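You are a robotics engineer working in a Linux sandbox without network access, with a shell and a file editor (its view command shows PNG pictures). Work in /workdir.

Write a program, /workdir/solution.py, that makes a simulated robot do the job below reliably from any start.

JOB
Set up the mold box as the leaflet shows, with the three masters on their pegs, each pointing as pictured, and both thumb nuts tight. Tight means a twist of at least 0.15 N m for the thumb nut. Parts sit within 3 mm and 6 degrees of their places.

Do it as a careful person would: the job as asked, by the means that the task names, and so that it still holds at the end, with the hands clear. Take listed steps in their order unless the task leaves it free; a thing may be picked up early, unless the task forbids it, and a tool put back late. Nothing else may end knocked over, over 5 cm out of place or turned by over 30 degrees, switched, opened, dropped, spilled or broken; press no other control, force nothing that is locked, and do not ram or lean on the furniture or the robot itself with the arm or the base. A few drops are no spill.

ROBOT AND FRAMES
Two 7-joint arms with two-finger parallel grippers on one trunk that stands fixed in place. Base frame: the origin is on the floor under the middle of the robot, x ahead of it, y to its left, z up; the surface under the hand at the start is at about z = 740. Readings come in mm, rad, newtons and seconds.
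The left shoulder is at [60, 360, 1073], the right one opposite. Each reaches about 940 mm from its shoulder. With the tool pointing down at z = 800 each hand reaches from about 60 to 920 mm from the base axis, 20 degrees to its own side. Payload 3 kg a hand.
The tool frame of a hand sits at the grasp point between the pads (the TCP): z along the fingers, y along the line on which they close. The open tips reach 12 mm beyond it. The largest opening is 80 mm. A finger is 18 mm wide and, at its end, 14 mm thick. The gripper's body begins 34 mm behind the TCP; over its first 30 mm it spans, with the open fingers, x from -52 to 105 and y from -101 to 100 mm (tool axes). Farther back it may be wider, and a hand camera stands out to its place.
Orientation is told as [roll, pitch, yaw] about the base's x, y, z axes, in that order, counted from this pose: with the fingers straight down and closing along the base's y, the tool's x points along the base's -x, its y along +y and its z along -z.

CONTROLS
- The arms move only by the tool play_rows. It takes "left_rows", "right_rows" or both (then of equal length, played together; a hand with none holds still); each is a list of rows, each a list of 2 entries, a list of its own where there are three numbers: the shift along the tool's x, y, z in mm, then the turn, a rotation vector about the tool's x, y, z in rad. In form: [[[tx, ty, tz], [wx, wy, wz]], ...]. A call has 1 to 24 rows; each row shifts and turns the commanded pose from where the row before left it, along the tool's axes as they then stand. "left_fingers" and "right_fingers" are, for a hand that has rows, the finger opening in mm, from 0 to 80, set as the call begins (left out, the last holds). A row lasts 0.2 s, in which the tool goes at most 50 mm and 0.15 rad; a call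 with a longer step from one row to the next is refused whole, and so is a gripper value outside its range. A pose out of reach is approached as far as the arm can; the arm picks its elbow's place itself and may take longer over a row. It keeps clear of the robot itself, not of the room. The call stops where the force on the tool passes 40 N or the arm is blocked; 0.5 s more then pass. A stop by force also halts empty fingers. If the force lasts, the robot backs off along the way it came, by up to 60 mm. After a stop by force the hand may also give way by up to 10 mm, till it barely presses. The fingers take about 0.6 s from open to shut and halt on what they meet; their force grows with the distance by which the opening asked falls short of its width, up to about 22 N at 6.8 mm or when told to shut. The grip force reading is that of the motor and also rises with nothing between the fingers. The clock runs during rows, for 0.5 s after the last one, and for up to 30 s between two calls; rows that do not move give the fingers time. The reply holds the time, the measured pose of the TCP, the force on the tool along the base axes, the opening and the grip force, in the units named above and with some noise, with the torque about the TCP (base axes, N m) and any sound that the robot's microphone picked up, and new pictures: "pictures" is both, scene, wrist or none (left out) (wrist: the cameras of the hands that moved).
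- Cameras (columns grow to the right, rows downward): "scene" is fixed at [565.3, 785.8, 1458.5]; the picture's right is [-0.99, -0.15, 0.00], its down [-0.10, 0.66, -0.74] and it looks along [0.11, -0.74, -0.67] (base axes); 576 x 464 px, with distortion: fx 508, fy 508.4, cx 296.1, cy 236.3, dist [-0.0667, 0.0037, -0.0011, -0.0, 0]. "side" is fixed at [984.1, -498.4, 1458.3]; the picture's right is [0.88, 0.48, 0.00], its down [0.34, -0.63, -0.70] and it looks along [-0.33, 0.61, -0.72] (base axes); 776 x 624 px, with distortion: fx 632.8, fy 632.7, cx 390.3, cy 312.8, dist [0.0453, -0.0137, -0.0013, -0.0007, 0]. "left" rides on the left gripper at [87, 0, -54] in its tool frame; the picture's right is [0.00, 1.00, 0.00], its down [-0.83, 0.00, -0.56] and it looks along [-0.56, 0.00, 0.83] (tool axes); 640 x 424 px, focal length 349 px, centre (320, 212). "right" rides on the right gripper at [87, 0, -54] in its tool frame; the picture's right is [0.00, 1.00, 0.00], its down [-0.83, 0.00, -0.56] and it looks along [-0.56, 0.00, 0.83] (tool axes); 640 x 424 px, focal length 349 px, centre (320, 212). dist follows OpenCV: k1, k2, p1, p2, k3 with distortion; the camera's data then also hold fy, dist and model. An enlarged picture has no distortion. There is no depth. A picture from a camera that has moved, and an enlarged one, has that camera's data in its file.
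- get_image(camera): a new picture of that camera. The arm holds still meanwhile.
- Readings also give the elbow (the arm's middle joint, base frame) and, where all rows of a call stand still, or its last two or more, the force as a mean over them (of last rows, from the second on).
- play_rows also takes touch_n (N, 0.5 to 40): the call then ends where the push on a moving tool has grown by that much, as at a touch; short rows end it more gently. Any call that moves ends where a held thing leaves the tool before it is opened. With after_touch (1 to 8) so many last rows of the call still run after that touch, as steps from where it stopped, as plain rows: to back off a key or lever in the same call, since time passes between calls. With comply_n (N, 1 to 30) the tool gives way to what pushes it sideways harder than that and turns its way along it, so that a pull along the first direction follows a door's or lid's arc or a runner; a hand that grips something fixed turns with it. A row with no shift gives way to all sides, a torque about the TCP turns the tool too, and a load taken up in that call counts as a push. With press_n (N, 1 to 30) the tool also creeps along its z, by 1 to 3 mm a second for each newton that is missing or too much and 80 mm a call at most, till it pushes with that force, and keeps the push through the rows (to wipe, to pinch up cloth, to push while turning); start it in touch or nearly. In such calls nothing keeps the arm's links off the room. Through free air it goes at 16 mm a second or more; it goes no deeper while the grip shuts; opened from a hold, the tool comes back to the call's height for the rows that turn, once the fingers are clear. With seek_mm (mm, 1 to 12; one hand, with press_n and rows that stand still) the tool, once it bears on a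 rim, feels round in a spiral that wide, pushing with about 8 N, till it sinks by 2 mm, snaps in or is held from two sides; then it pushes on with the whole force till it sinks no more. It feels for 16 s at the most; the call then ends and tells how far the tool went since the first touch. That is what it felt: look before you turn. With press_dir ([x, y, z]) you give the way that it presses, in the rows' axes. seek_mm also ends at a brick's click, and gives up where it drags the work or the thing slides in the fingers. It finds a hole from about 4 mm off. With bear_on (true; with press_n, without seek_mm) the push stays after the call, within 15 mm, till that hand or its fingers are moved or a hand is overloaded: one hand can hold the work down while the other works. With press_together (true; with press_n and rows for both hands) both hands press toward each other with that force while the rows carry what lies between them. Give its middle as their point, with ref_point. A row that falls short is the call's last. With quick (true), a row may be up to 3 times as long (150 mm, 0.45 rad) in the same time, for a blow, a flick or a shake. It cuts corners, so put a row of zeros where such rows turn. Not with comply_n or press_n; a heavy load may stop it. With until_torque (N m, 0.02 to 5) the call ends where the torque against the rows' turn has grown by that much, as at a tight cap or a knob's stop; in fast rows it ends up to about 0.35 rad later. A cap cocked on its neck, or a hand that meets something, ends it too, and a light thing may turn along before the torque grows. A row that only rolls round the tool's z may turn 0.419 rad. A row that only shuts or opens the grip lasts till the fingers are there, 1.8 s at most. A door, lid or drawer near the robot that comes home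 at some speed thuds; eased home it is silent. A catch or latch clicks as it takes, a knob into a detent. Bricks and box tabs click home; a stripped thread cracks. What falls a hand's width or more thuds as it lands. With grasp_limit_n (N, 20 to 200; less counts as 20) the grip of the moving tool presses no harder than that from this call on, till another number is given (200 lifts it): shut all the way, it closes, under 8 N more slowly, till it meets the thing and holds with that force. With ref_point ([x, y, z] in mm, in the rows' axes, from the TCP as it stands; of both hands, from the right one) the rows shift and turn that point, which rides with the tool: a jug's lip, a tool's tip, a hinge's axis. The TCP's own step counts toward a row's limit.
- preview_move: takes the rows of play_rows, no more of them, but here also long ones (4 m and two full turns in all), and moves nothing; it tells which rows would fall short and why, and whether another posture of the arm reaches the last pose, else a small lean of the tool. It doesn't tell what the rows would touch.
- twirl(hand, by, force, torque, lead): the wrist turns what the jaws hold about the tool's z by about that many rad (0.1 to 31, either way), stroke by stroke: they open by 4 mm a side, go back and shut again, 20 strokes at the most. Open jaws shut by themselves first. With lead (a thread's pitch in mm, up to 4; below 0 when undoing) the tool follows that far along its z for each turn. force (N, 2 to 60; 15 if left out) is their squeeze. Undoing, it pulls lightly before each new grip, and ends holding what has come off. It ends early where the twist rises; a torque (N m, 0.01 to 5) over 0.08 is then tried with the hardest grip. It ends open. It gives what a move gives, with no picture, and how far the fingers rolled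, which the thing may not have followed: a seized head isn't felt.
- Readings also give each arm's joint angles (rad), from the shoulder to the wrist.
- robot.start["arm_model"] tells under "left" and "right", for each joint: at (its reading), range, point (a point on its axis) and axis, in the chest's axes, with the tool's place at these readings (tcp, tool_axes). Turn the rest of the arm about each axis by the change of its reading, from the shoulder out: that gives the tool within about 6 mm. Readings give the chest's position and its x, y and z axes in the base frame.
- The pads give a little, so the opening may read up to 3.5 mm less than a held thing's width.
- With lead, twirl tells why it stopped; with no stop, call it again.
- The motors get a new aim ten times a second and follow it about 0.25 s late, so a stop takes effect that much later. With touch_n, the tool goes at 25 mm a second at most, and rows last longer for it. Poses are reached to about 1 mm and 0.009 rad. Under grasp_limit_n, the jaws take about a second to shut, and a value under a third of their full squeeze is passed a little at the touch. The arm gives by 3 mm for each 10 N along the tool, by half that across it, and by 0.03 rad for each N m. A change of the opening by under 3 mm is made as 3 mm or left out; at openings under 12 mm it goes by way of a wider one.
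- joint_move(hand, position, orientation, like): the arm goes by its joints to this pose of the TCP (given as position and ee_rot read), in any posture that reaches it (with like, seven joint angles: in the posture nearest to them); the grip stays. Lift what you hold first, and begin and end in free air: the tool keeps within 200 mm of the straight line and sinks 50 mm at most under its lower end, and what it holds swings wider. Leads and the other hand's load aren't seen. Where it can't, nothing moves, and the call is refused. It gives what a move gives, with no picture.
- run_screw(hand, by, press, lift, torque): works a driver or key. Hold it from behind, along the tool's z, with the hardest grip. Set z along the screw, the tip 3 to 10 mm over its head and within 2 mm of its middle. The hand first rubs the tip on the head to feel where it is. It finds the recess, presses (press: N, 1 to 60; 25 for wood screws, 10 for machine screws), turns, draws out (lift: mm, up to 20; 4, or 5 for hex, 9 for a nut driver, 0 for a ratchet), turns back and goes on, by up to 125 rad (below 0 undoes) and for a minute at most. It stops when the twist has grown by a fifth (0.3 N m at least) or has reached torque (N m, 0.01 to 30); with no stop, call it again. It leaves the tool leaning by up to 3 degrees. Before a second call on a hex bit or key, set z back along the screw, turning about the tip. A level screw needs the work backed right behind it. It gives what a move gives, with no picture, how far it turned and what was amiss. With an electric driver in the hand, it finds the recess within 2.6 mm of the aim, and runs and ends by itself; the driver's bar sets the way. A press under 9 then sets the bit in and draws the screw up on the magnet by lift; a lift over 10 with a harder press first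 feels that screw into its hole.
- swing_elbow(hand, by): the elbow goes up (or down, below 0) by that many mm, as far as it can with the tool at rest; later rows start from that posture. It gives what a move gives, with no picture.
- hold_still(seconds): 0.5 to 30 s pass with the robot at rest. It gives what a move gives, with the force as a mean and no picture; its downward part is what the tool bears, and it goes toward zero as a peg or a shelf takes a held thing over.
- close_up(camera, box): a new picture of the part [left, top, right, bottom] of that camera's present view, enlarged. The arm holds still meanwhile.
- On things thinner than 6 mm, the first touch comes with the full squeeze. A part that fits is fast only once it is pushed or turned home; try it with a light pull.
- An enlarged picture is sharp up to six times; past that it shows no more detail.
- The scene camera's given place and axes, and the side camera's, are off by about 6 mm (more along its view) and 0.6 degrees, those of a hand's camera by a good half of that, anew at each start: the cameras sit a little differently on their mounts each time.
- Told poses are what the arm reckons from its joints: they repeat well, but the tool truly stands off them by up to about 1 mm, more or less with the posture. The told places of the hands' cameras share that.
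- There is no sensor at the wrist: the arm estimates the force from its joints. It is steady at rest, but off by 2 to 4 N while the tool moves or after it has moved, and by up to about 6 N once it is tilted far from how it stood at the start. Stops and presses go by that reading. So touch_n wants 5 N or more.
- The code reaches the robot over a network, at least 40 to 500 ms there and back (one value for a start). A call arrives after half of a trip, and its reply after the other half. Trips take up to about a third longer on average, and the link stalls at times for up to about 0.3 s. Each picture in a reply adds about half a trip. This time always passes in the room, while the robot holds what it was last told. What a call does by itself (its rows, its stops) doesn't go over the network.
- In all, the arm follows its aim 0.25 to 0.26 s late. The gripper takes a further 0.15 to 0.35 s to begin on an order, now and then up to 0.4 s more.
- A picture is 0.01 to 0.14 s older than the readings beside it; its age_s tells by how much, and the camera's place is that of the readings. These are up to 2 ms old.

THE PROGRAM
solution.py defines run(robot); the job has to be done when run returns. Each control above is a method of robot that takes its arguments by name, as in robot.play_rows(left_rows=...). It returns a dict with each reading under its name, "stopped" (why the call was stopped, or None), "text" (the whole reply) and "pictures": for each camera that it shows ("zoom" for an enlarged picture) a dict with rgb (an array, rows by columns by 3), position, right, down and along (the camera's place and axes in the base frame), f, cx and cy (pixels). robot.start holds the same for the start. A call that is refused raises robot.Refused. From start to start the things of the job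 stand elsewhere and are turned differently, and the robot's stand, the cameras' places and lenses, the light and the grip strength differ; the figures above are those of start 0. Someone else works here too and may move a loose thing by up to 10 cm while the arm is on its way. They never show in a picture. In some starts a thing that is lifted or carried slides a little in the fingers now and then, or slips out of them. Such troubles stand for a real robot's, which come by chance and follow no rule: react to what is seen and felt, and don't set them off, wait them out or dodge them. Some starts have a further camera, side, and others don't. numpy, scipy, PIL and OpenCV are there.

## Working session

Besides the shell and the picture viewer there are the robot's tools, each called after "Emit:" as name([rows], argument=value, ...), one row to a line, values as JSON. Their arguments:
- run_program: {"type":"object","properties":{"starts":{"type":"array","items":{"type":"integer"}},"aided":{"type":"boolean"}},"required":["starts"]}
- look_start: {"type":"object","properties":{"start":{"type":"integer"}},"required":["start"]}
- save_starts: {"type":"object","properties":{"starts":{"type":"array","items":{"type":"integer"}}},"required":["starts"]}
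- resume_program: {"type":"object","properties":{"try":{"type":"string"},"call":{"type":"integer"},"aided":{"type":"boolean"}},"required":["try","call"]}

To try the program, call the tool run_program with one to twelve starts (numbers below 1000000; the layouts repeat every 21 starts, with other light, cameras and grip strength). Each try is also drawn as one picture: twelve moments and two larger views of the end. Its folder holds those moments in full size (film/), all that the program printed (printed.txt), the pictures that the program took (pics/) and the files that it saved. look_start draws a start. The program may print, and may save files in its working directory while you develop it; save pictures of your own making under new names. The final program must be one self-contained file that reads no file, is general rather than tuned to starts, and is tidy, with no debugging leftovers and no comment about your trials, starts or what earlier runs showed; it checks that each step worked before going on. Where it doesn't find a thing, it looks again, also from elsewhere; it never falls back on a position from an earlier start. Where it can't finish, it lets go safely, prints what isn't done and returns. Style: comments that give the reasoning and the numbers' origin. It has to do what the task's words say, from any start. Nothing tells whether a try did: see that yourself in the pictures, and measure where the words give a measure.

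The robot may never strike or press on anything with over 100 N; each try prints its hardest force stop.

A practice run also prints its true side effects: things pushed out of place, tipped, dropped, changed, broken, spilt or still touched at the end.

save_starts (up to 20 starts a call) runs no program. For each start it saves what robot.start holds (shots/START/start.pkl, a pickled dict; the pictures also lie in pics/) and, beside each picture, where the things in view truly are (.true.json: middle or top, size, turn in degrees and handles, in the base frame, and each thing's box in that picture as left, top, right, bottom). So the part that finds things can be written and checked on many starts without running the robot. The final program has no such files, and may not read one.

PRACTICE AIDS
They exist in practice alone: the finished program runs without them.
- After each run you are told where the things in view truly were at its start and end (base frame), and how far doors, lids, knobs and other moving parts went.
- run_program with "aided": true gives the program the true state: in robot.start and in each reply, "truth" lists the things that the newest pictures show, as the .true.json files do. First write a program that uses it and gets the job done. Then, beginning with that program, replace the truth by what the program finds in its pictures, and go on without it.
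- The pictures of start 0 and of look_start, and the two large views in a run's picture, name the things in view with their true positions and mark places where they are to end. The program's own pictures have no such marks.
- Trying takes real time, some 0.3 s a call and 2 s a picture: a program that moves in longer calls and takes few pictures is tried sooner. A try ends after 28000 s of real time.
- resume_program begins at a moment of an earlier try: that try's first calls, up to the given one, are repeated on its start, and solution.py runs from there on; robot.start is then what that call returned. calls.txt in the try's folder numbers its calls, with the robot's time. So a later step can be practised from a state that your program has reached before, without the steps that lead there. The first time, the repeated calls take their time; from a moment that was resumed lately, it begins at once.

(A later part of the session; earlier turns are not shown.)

```bash
cd /workdir; ls src tmp; wc -l src/*; cat src/10_geom.py src/20_arm.py
```

```text
src:
10_geom.py
20_arm.py
30_shape.py
40_parts.py
45_colour.py
50_fit.py
55_find.py
60_scene.py
70_plan.py

tmp:
cal_005_start16.pkl
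cal_005_start19.pkl
cal_006_start0.pkl
cal_006_start1.pkl
cal_006_start10.pkl
cal_006_start12.pkl
cal_006_start13.pkl
cal_006_start14.pkl
cal_006_start16.pkl
cal_006_start18.pkl
cal_006_start2.pkl
cal_006_start3.pkl
cal_006_start5.pkl
cal_006_start7.pkl
col.py
dbg.py
e1.py
e2.py
g1.py
lib0.py
m1.png
m2.png
mont.py
off.py
rect_005_start16.png
rect_005_start19.png
scene0.pkl
scene1.pkl
scene10.pkl
scene12.pkl
scene13.pkl
scene14.pkl
scene16.pkl
scene18.pkl
scene2.pkl
scene3.pkl
scene5.pkl
scene7.pkl
t1.py
t10.py
t2.py
t3.py
t4.py
t5.py
t6.py
t7.py
t8.py
t9.py
   93 src/10_geom.py
  164 src/20_arm.py
  126 src/30_shape.py
  215 src/40_parts.py
   55 src/45_colour.py
  110 src/50_fit.py
  187 src/55_find.py
  216 src/60_scene.py
  155 src/70_plan.py
 1321 total
import collections
import copy
import math

import cv2
import numpy as np
from scipy.optimize import least_squares
from scipy.spatial.transform import Rotation

# ---------------------------------------------------------------------------
# Rigid motions. Poses are 4x4 matrices; lengths are mm, angles rad.
# ---------------------------------------------------------------------------

DEG = math.pi / 180
TABLE_Z = 740.0
DOWN = np.diag([-1.0, 1.0, -1.0])  # the tool's axes at roll = pitch = yaw = 0


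def turn(vector):
    return cv2.Rodrigues(np.asarray(vector, float))[0]


def turn_of(matrix):
    return Rotation.from_matrix(matrix).as_rotvec()


def about_z(angle):
    c, s = math.cos(angle), math.sin(angle)
    return np.array([[c, -s, 0], [s, c, 0], [0, 0, 1.0]])


def pose(position=(0, 0, 0), axes=None):
    out = np.eye(4)
    out[:3, 3] = position
    if axes is not None:
        out[:3, :3] = axes
    return out


def inverse(p):
    return pose(-p[:3, :3].T @ p[:3, 3], p[:3, :3].T)


def apply(p, points):
    return np.asarray(points, float) @ p[:3, :3].T + p[:3, 3]


def shifted(p, by):
    """The pose moved along the base's axes."""
    return pose(p[:3, 3] + by, p[:3, :3])


def raised(p, by):
    return shifted(p, (0, 0, by))


def unit(v):
    v = np.asarray(v, float)
    return v / np.maximum(np.linalg.norm(v, axis=-1, keepdims=True), 1e-12)


def wrap(angle, period=2 * math.pi):
    return (angle + period / 2) % period - period / 2


def heading(p):
    return math.atan2(p[1, 0], p[0, 0])


def tilt(p):
    """Angle between the pose's z and straight up."""
    return math.acos(np.clip(p[2, 2], -1, 1))


def swing(a, b):
    """The smallest rotation that takes the direction a to b."""
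    axis = np.cross(a, b)
    if np.linalg.norm(axis) < 1e-9 and np.dot(a, b) < 0:
        return turn(math.pi * unit(np.cross(a, (0.6, 0.8, 0.01))))
    return turn(unit(axis) * math.atan2(np.linalg.norm(axis), np.dot(a, b)))


def apart(a, b):
    """Distance and angle between two poses."""
    return (np.linalg.norm(a[:3, 3] - b[:3, 3]),
            np.linalg.norm(turn_of(a[:3, :3].T @ b[:3, :3])))


def tool_axes(yaw, lean=0.0):
    """Fingers down; a positive lean about the closing line lifts the camera."""
    return about_z(yaw) @ DOWN @ turn((0, lean, 0))


# ---------------------------------------------------------------------------
# The arms
# ---------------------------------------------------------------------------

# Link lengths, from the joint points in robot.start["arm_model"].
UPPER_ARM, FOREARM, WRIST_OFFSET, WRIST_TO_TCP = 326.6, 392.8, 88.0, 207.0
FOREARM_KINK = math.atan2(82.5, 384.0)  # joint 5's axis against the elbow-wrist line
FULL_STRETCH = UPPER_ARM + FOREARM
STILL = [[0.0, 0.0, 0.0], [0.0, 0.0, 0.0]]
# Where a hand camera is meant to sit on its tool (the brief's figures).
CAMERA_NOMINAL = pose((87, 0, -54), np.array(
    [[0, 1, 0], [-0.8269, 0, -0.5623], [-0.5623, 0, 0.8269]]).T)


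class Trouble(Exception):
    """A step didn't work; the caller looks again and retries, or gives up."""


class View:
    """A picture with its pinhole camera, and the hand's state if it rides on one."""

    def __init__(self, picture, arm):
        self.rgb = np.asarray(picture["rgb"], np.float32)
        self.f, self.centre = picture["f"], np.array([picture["cx"], picture["cy"]])
        self.tool = told_camera(picture) @ inverse(arm.told_mount)
        self.camera = self.tool @ arm.mount
        self.opening, self.hand, self.table = arm.opening, arm.name, arm.table
        self.size = np.array(self.rgb.shape[1::-1])
        self.cache = {}

    def project(self, points):
        """Pixels (whole numbers are pixel centres) and depths of base-frame points."""
        local = apply(inverse(self.camera), points)
        depth = local[..., 2]
        pixels = self.f * local[..., :2] / np.maximum(depth, 1.0)[..., None]
        return pixels + self.centre - 0.5, depth

    def rays(self, pixels):
        xy = (np.asarray(pixels, float) + 0.5 - self.centre) / self.f
        return unit(np.concatenate([xy, np.ones_like(xy[..., :1])], -1) @ self.camera[:3, :3].T)

    def on_level(self, pixels, z):
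        rays, eye = self.rays(pixels), self.camera[:3, 3]
        return eye + rays * ((z - eye[2]) / np.minimum(rays[..., 2:], -1e-3))

    def shows(self, pixels, margin=0):
        return np.all((pixels >= margin) & (pixels <= self.size - 1 - margin), -1)


def told_camera(picture):
    axes = np.array([picture["right"], picture["down"], picture["along"]], float).T
    u, _, vt = np.linalg.svd(axes)
    return pose(picture["position"], u @ vt)


class Arm:
    """Moves one hand to absolute poses and takes its camera's pictures."""

    def __init__(self, robot, name):
        self.robot, self.name = robot, name
        start = robot.start
        model = start["arm_model"][name]
        self.shoulder = np.array(start["chest position"]) + model["point"][0]
        # The left arm counts its last joint with the tool's yaw, the right against it.
        sign = math.copysign(1, model["axis"][6][2])
        self.twist_range = sorted(sign * q for q in model["range"][6])
        self.side = 1 if name == "left" else -1
        self.read(start)
        self.aim = self.at.copy()
        self.told_mount = inverse(self.at) @ told_camera(start["pictures"][name])
        self.mount = self.told_mount.copy()
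        self.table = None  # the table's colour as this hand's camera has it

    def read(self, reply):
        axes = Rotation.from_euler("xyz", reply[self.name + "_ee_rot"]).as_matrix() @ DOWN
        self.at = pose(reply[self.name + "_position"], axes)
        self.opening = reply[self.name + "_gripper_width"]
        self.force = np.array(reply[self.name + "_force"], float)
        self.torque = np.array(reply[self.name + "_wrist_torque"], float)
        self.reply = reply

    def posture(self, tools):
        """For tool poses: mm of stretch to spare, and the last joint's twist.

        The elbow is taken to stand in the upright plane through shoulder and
        wrist, which is how the arm carries it over this table.
        """
        tools = np.asarray(tools)
        x, z = tools[..., :3, 0], tools[..., :3, 2]
        behind = tools[..., :3, 3] - WRIST_TO_TCP * z - self.shoulder
        fore = unit(behind * (1, 1, 0))
        for _ in range(6):
            out = unit(fore - z * np.sum(fore * z, -1, keepdims=True))
            wrist = behind - WRIST_OFFSET * out
            span = np.linalg.norm(wrist, axis=-1)
            bend = np.arccos(np.clip((span ** 2 + FOREARM ** 2 - UPPER_ARM ** 2)
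                                     / (2 * span * FOREARM), -1, 1))
            slope = (np.arcsin(wrist[..., 2] / span) - bend - FOREARM_KINK)[..., None]
            fore = unit(wrist * (1, 1, 0)) * np.cos(slope) + np.sin(slope) * (0, 0, 1)
        twist = np.arctan2(np.sum(np.cross(out, x) * z, -1), -np.sum(out * x, -1))
        middle = np.mean(self.twist_range)
        return FULL_STRETCH - span, middle + wrap(twist - middle)

    def slack(self, tools):
        """Stretch to spare (mm) and twist to spare (rad); both positive where it reaches."""
        spare, twist = self.posture(tools)
        return spare, np.minimum(twist - self.twist_range[0], self.twist_range[1] - twist)

    def path(self, start, goal, step):
        """Poses on the straight way, turning the way round that the last joint allows."""
        leans = [turn_of(swing((0, 0, -1), p[:3, 2])) for p in (start, goal)]
        yaws = [heading(turn(-lean) @ p[:3, :3] @ DOWN) for lean, p in zip(leans, (start, goal))]
        bearings = [math.atan2(*(p[:2, 3] - self.shoulder[:2])[::-1]) for p in (start, goal)]
        twists = self.posture([start, goal])[1]
        rough = twists[1] - twists[0] + bearings[1] - bearings[0]
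        spin = rough + wrap(yaws[1] - yaws[0] - rough)
        shift = goal[:3, 3] - start[:3, 3]
        # A row may turn 0.15 rad at most.
        count = max(1, math.ceil(np.linalg.norm(shift) / step),
                    math.ceil(math.hypot(spin, np.linalg.norm(leans[1] - leans[0])) / 0.125))
        return [pose(start[:3, 3] + k * shift,
                     turn(leans[0] + k * (leans[1] - leans[0])) @ tool_axes(yaws[0] + k * spin))
                for k in np.arange(1, count + 1) / count]

    def play(self, poses, fingers=None, **options):
        """Runs through the poses; returns why the arm stopped early, or None."""
        if fingers is not None:
            options[self.name + "_fingers"] = float(np.clip(fingers, 0, 80))
        for first in range(0, len(poses), 24):
            rows, last = [], self.aim
            for p in poses[first:first + 24]:
                change = inverse(last) @ p
                rows.append([change[:3, 3].tolist(), turn_of(change[:3, :3]).tolist()])
                last = p
            self.read(self.robot.play_rows(**{self.name + "_rows": rows}, **options))
            self.aim = last
            distance, angle = apart(self.at, self.aim)
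            # Rows count from the commanded pose. It is kept while the arm follows it
            # within its 1 mm and 0.009 rad; else the robot has put it where the tool is.
            if self.reply["stopped"] or distance > 3.5 or angle > 0.035 or "press_n" in options:
                self.aim = self.at.copy()
            if self.reply["stopped"]:
                return self.reply["stopped"]
        return None

    def move(self, *goals, step=45.0, fingers=None, **options):
        poses, last = [], self.aim
        for goal in goals:
            poses += self.path(last, goal, step)
            last = goal
        return self.play(poses, fingers, **options)

    def set_fingers(self, opening):
        # The gripper may take 0.75 s to begin and 0.6 s to travel; the call adds 0.5 s.
        self.play([self.aim] * 4, opening)

    def picture(self):
        return View(self.robot.get_image(camera=self.name)["pictures"][self.name], self)

    def close_up(self, box):
        reply = self.robot.close_up(camera=self.name, box=[int(v) for v in box])
        return View(reply["pictures"]["zoom"], self)
```

```bash
cd /workdir; cat src/30_shape.py src/40_parts.py
```

```text
# ---------------------------------------------------------------------------
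# Shapes: unions of prisms, with points along their edges to match to pictures
# ---------------------------------------------------------------------------


def rectangle(x0, x1, y0, y1):
    return np.array([[x0, y0], [x1, y0], [x1, y1], [x0, y1]], float)


def arc(radius, centre=(0, 0), start=0, end=360, count=32):
    angles = np.linspace(start, end, count, endpoint=end - start < 360) * DEG
    return radius * np.c_[np.cos(angles), np.sin(angles)] + centre


def along_outline(outline, gap):
    """Points about `gap` apart along a closed outline, and its direction there."""
    sides = np.roll(outline, -1, 0) - outline
    ends = np.cumsum(np.linalg.norm(sides, axis=1))
    count = max(4, round(ends[-1] / gap))
    run = (np.arange(count) + 0.5) * ends[-1] / count
    k = np.searchsorted(ends, run)
    ways = unit(sides)[k]
    return outline[k] + sides[k] - ways * (ends[k] - run)[:, None], ways


def at_height(points, z):
    return np.c_[points, np.full(len(points), float(z))]


class Prism:
    """A counter-clockwise outline drawn out from z0 to z1 in a frame of its own."""

    def __init__(self, outline, z0, z1, frame=None):
        self.outline, self.z0, self.z1 = np.asarray(outline, float), z0, z1
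        self.frame = np.eye(4) if frame is None else frame
        self.corners = apply(self.frame, np.r_[at_height(self.outline, z0),
                                               at_height(self.outline, z1)])

    def blocks(self, points, eye):
        """Which points are inside the prism or hidden by it from the eye."""
        back = inverse(self.frame)
        a, b = apply(back, points), apply(back, eye)
        rise = b[2] - a[:, 2]
        rise[np.abs(rise) < 1e-6] = 1e-6
        t = np.clip([(self.z0 - a[:, 2]) / rise, (self.z1 - a[:, 2]) / rise], 0, 1)
        p, q = (a[:, :2] + k[:, None] * (b[:2] - a[:, :2]) for k in (t.min(0), t.max(0)))
        near = ((t[0] != t[1]) & np.all(np.maximum(p, q) > self.outline.min(0), 1)
                & np.all(np.minimum(p, q) < self.outline.max(0), 1))
        # Count the sides that the ray crosses, within the prism's height and beyond it.
        way = (q - p)[near][:, None] + (1e-7, 2e-7)
        to_side = self.outline - p[near][:, None]
        sides = np.roll(self.outline, -1, 0) - self.outline
        slant = way[..., 0] * sides[:, 1] - way[..., 1] * sides[:, 0] + 1e-18
        on_ray = (to_side[..., 0] * sides[:, 1] - to_side[..., 1] * sides[:, 0]) / slant
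        on_side = (to_side[..., 0] * way[..., 1] - to_side[..., 1] * way[..., 0]) / slant
        crossed = (on_side >= 0) & (on_side < 1) & (on_ray > 0)
        near[near] = np.any(crossed & (on_ray < 1), 1) | (crossed.sum(1) % 2 == 1)
        return near

    def edges(self, gap):
        """Rows of: point, direction, the two faces' normals, and 1 if the edge is sharp."""
        points, ways = along_outline(self.outline, gap)
        ways = at_height(ways, 0)
        outward, one = np.cross(ways, (0, 0, 1)), np.ones(len(points))
        rows = [np.c_[at_height(points, z), ways, outward, np.outer(one, (0, 0, up)), one]
                for z, up in ((self.z0, -1), (self.z1, 1))]
        after = at_height(unit(np.roll(self.outline, -1, 0) - self.outline), 0)
        before = np.roll(after, 1, 0)
        convex = np.cross(before, after)[:, 2] > 0
        count = max(1, round((self.z1 - self.z0) / gap))
        for z in self.z0 + (np.arange(count) + 0.5) * (self.z1 - self.z0) / count:
            rows.append(np.c_[at_height(self.outline, z), np.tile((0, 0, 1), (len(after), 1)),
                              np.cross(before, (0, 0, 1)), np.cross(after, (0, 0, 1)),
                              np.sum(before * after, 1) < 0.8][convex])
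        rows = np.concatenate(rows)
        rows[:, :3] = apply(self.frame, rows[:, :3])
        for k in (3, 6, 9):
            rows[:, k:k + 3] = rows[:, k:k + 3] @ self.frame[:3, :3].T
        return rows


def marking(outline, z, gap, up=1):
    """Edge rows for an outline on a face: a groove's rim, a hole, print."""
    points, ways = along_outline(np.asarray(outline, float), gap)
    normal = np.tile((0, 0, up), (len(points), 1))
    return np.c_[at_height(points, z), at_height(ways, 0), normal, normal, np.ones(len(points))]


class Shape:
    def __init__(self, prisms, gap, colour=None, markings=(), edged=None):
        self.prisms, self.colour = prisms, colour
        self.edges = np.concatenate([p.edges(gap) for p in prisms[:edged]] + list(markings))
        self.corners = np.concatenate([p.corners for p in prisms])

    def hides(self, place, points, eye):
        back = inverse(place)
        points, eye = apply(back, points), apply(back, eye)
        return np.any([p.blocks(points, eye) for p in self.prisms], 0)

    def seen_edges(self, place, view, others=()):
        """Visible edge points: where, along, across (outward on the silhouette), kind.

        The kind is 1 on the silhouette, 0 on a crease, -1 on a marking.
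        """
        eye, axes = view.camera[:3, 3], place[:3, :3]
        points = apply(place, self.edges[:, :3])
        ways, first, second = (self.edges[:, k:k + 3] @ axes.T for k in (3, 6, 9))
        sight = unit(eye - points)
        a, b = np.sum(first * sight, 1), np.sum(second * sight, 1)
        rim = (a > 0) != (b > 0)
        across = np.cross(sight, ways)
        pixels, depth = view.project(points)
        # An edge seen end on, or a crease at a face seen edge on, can't be placed.
        keep = ((rim | ((np.minimum(a, b) > 0.1) & (self.edges[:, 12] > 0)))
                & (np.linalg.norm(across, axis=1) > 0.25) & view.shows(pixels, 3) & (depth > 20))
        flat = np.sum(first * second, 1) > 0.9999
        kind = np.where(rim, 1, np.where(flat, -1, 0))[keep]
        points, ways, outward = points[keep], ways[keep], unit(first + second)[keep]
        across = unit(across[keep])
        across *= np.where(np.sum(across * outward, 1) < 0, -1, 1)[:, None]
        hidden = self.hides(place, points + 0.05 * outward, eye)
        for shape, where in others:
            hidden |= shape.hides(where, points + 0.3 * outward, eye)
        return points[~hidden], ways[~hidden], across[~hidden], kind[~hidden]


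# ---------------------------------------------------------------------------
# The things of the job. All sizes are measured in rectified hand-camera pictures.
# ---------------------------------------------------------------------------

# The base's frame lies in the middle of its top face: x along its length, FRONT at -y.
BASE_TOP = TABLE_Z + 16
PEG_PITCH, PEG_HEIGHT = 34.0, 6.3
STUD_X, STUD_HEIGHT = 75.0, 63.0
SHORT_WALL_X, LONG_WALL_Y, GROOVE_DEPTH = 56.0, 36.0, 6.0
WALL_HEIGHT, WALL_THICKNESS = 48.0, 5.0
WALL_TOP = WALL_HEIGHT - GROOVE_DEPTH
TRIANGLE = np.array([(-42, -49), (-36, -60.5), (-30, -49)])
# A prism drawn in x and z: its outline's y becomes z, its height runs along -y.
UPRIGHT = pose(axes=turn((math.pi / 2, 0, 0)))


def mirrored(half):
    """A closed outline from its right half, given from the bottom up."""
    half = np.asarray(half, float)
    return np.r_[half, (half * (-1, 1))[::-1][half[::-1, 0] > 0]]


def block(x0, x1, y0, y1, z0, z1):
    return Prism(rectangle(min(x0, x1), max(x0, x1), min(y0, y1), max(y0, y1)), z0, z1)


def base_shape():
    x, y, w = SHORT_WALL_X, LONG_WALL_Y, 2.9  # half a groove's width at its rim
    quarter = np.array([(x + w, y - w), (90.6, y - w), (90.6, y + w), (x + w, y + w),
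                        (x + w, 55.6), (x - w, 55.6), (x - w, y + w)])
    rims = [rectangle(w - x, x - w, w - y, y - w), mirrored(np.r_[(quarter * (1, -1))[::-1], quarter])]
    pegs = [k * PEG_PITCH for k in (-1, 0, 1)]
    prisms = [block(-102, 102, -68, 68, -16, 0)]
    prisms += [Prism(arc(3.0, (u, 0), count=16), 0, STUD_HEIGHT - 1) for u in (-STUD_X, STUD_X)]
    prisms += [block(u - 2.9, u + 2.9, -2.9, 2.9, 0, PEG_HEIGHT - 1.2) for u in pegs]
    marks = [marking(rim, 0, 3) for rim in rims] + [marking(TRIANGLE, 0, 1.5)]
    marks += [marking(rectangle(u - 2, u + 2, -2, 2), PEG_HEIGHT, 2) for u in pegs]
    return Shape(prisms, 3, None, marks, edged=1)


BASE = base_shape()
# The rack's and the board's frames lie on the table under their middles.
RACK = Shape([block(-105, 105, -105, 105, 0, 14)], 4, "wood")
RACK_SLOTS = (-81, -27, 27, 81)  # short, long, short, long wall; they stand 5 mm up
BOARD = Shape([block(-105, 105, -90, 90, 0, 8)]
              + [block(20, 100, v - 3.8, v + 3.8, 8, 16) for v in (-25, 25)]
              + [Prism(arc(2.5, (-15, v), count=12), 8, 16) for v in (-35, 35)], 4, "wood", edged=1)
# The leaflet's frame lies under the middle of its foot, x to the reader's right. The
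# A3 sheet leans back 30 degrees; its drawing "from above" is at 0.451 of full size.
SHEET = pose((0, 0, 5), turn((60 * DEG, 0, 0)))
DRAWING, DRAWING_SCALE = SHEET @ pose((150.5, 64, 0)), 0.451


def leaflet_shape():
    edge = marking(rectangle(-102, 102, -68, 68) * DRAWING_SCALE, 0, 1.5)
    edge[:, :3] = apply(DRAWING, edge[:, :3])
    for k in (3, 6, 9):
        edge[:, k:k + 3] = edge[:, k:k + 3] @ SHEET[:3, :3].T
    return Shape([Prism(rectangle(-210, 210, 0, 297), -0.5, 0, SHEET)], 6, None, [edge])


LEAFLET = leaflet_shape()
HALF_TURN = pose(axes=about_z(math.pi))


def jaws(closing, approach, centre, depths, cost=0.0, far_side=0.0):
    """Ways to hold a part, as (tool pose in the part's frame, cost).

    The pads close along `closing` at `centre`, with the TCP one of the `depths` short
    of it (the first is the firmest). The hand may lean about the closing line, and may
    have its camera on either side; towards the part's middle that costs `far_side`.
    """
    ways = []
    for sign in (1, -1):
        y, z = sign * np.array(closing, float), np.array(approach, float)
        for lean in range(-48, 49, 12):
            axes = np.c_[np.cross(y, z), y, z] @ turn((0, lean * DEG, 0))
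            extra = abs(lean) / 24 + far_side * (axes[0, 0] * centre[0] < 0)
            ways += [(pose(centre - depth * axes[:, 2], axes), cost + extra + 0.6 * k)
                     for k, depth in enumerate(depths)]
    return ways


def flank_jaws(degrees, centre, depths, cost=0.0, far_side=0.0):
    """Holds by the sides, from the part's top or, if it lies on that, from its underside."""
    closing = (math.cos(degrees * DEG), math.sin(degrees * DEG), 0)
    return (jaws(closing, (0, 0, -1), centre, depths, cost, far_side)
            + jaws(closing, (0, 0, 1), centre, depths, cost))


class Kind(Shape):
    """A sort of loose part. Its frame lies in its underside, on its hole's axis.

    `alike` are the turns that leave it the same for the job, `looks` those that
    only its socket tells apart.
    """

    def __init__(self, name, colour, prisms, ways, gap=1.5, markings=(), alike=(), looks=()):
        super().__init__(prisms, gap, colour, markings)
        self.name, self.alike, self.looks = name, [np.eye(4), *alike], [np.eye(4), *looks]
        self.middle = (self.corners.min(0) + self.corners.max(0)) / 2
        self.radius = np.linalg.norm(self.corners - self.middle, axis=1).max()
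        grips, widths, costs = [], [], []
        for grip, cost in ways:
            low, high = self.between_pads(grip)
            if high > low:
                grips.append(grip @ pose((0, (low + high) / 2, 0)))
                widths.append(high - low)
                costs.append(cost)
        self.grips, self.widths, self.costs = np.array(grips), np.array(widths), np.array(costs)

    def between_pads(self, grip):
        """Where along the closing line the two pads meet the part."""
        x, y, z = apply(inverse(grip), np.r_[self.edges[:, :3], self.corners]).T
        y = y[(np.abs(x) < 9) & (z > -6) & (z < 11)]
        return (y.min(), y.max()) if len(y) else (0, 0)


def master(name, colour, outline, holds, fold=1):
    """A master is 16 mm high, points along its +y and has a square socket underneath."""
    ways = [way for degrees, y, cost in holds for way in flank_jaws(degrees, (0, y, 8), (8, 10.5, 13), cost)]
    turns = [pose(axes=about_z(2 * math.pi * k / fold)) for k in range(fold)]
    return Kind(name, colour, [Prism(outline, 0, 16)], ways, 1.5,
                [marking(rectangle(-3.22, 3.22, -3.22, 3.22), 0, 0.8, -1)],
                looks=turns[1:] + [t @ pose((0, 0, 16), turn((0, math.pi, 0))) for t in turns])


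def heart_outline():
    """The classic heart curve, 28 mm wide; the socket is 3.1 mm nearer the tip than its origin."""
    t = np.linspace(0, 2 * math.pi, 40, endpoint=False)
    y = 13 * np.cos(t) - 5 * np.cos(2 * t) - 2 * np.cos(3 * t) - np.cos(4 * t)
    return np.c_[14 * np.sin(t) ** 3, -0.875 * y - 3.1]


def wall(name, colour, length, slot_x, slots_up):
    """Slots go half way through and are chamfered where they open."""
    slot = np.array([(2.85 + 2, 0), (2.85, 2.5), (2.85, 24)])
    half = np.r_[slot * (-1, 1) + (slot_x, 0), slot[::-1] + (slot_x, 0),
                 [(length / 2, 0), (length / 2, WALL_HEIGHT)]]
    if slots_up:
        half = (half * (1, -1) + (0, WALL_HEIGHT))[::-1]
    prism = Prism(mirrored(half), -WALL_THICKNESS / 2, WALL_THICKNESS / 2, UPRIGHT)
    ways = []
    for side in (-1, 1):
        # Held 20 mm off its middle, a wall lets the finger's root pass the stud beside it,
        # and the camera sees its near end.
        for x in (20,) if slots_up else (20, 35):
            ways += flank_jaws(90, (side * x, 0, 24), (22, 25), far_side=1.5)
        # A wall that lies flat can only be taken across its height.
        for face in (-1, 1):
            for x in (0, length / 2 - 30, length / 2 - 9):
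                ways += jaws((0, 0, 1), (0, face, 0), (side * x, 0, 24), (6, 10.5))
    return Kind(name, colour, [prism], ways, 2.5, alike=[HALF_TURN])


def bar():
    """Its z = 0 is the underside of its body; the feet reach 4.5 mm lower."""
    prism = Prism(mirrored([(39.5, 0), (42, -4.5), (52, -4.5), (52, 9.5)]), -10, 10, UPRIGHT)
    ways = []
    for x in (-28, -14, 0, 14, 28):
        ways += flank_jaws(90, (x, 0, 4.75), (6.5, 9), abs(x) / 28)
        ways += [way for face in (-1, 1) for way in jaws((0, 0, 1), (0, face, 0), (x, 0, 4.75), (9,))]
    return Kind("clamp bar", "black", [prism], ways, 2,
                [marking(arc(3.6), 9.5, 1), marking(arc(3.6), 0, 1, -1)], alike=[HALF_TURN])


# The masters' holds: closing direction, where along their y, and a cost for the less steady.
HEART = master("heart", "red", heart_outline(), [(90, 0, 0), (0, -6.5, 0.3), (45, -4, 0.6), (135, -4, 0.6)])
STAR = master("star", "yellow", arc(1, start=90, end=450, count=10) * np.tile([[14.5], [8.7]], (5, 1)),
              [(90 + 72 * k, 0, 0) for k in range(5)], fold=5)
DROP = master("drop", "blue", np.r_[arc(11.4, (0, -2.35), 146.2, 393.8, 24), [(0, 18.15)]],
              [(0, -2.35, 0.2), (34, -2.35, 0), (146, -2.35, 0), (90, 0, 0.8)])
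MASTERS = (HEART, STAR, DROP)
SHORT_WALL = wall("short wall", "white", 110, LONG_WALL_Y, True)
LONG_WALL = wall("long wall", "teal", 180, SHORT_WALL_X, False)
BAR = bar()
NUT = Kind("thumb nut", "yellow", [Prism(arc(12.5), 5, 14), Prism(arc(7, count=20), 0, 5)],
           [way for a in range(0, 180, 15) for way in flank_jaws(a, (0, 0, 9.5), (6, 8.5, 11))],
           1.5, [marking(arc(4.1), 14, 1), marking(arc(4.1), 0, 1, -1)],
           alike=[pose(axes=about_z(a * DEG)) for a in range(30, 360, 30)])


def finger_prisms(opening):
    """The fingers as the hand's own camera has them in its way (tool frame)."""
    half = opening / 2
    profile = np.array([(0, 12), (0, -6.5), (7, -6.5), (11, -22), (11, -36), (27, -36),
                        (27, -20), (14.5, -6), (14.5, 12)]) + (half, 0)
    across = pose(axes=np.array([[0, 1, 0], [0, 0, 1], [1, 0, 0.0]]).T)
    return [Prism(profile, -9.3, 9.3, across), Prism((profile * (-1, 1))[::-1], -9.3, 9.3, across)]


def fingers_in(view):
    if view.opening is None:
        return []
    if "fingers" not in view.cache:
        view.cache["fingers"] = [(Shape(finger_prisms(view.opening), 30), view.tool)]
    return view.cache["fingers"]


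def pad_lines(opening):
    """The black pads' sharpest lines: the seam to the white finger, the tip, the back edge.

    Returns them as a shape, and for each of its points the way into the black.
    """
    rows, inward, facing = [], [], np.tile((0.85, 0, -0.53), 2)
    for side in (-1, 1):
        for a, b, way in (((8.8, 9.42, -4.5), (8.8, 9.42, 7.5), (0, -side, 0)),
                          ((8.8, 2, 9.25), (8.8, 8, 9.25), (0, 0, -1)),
                          ((-8.8, 2, -5.7), (-8.8, 6, -5.7), (0, 0, 1))):
            points = (np.linspace(a, b, 8) + (0, opening / 2, 0)) * (1, side, 1)
            rows += [np.r_[p, unit(points[1] - points[0]), facing, 1] for p in points]
            inward += [way] * 8
    return Shape([block(0, 1, 0, 1, -200, -199)], 9, None, [np.array(rows)], edged=0), np.array(inward)
```

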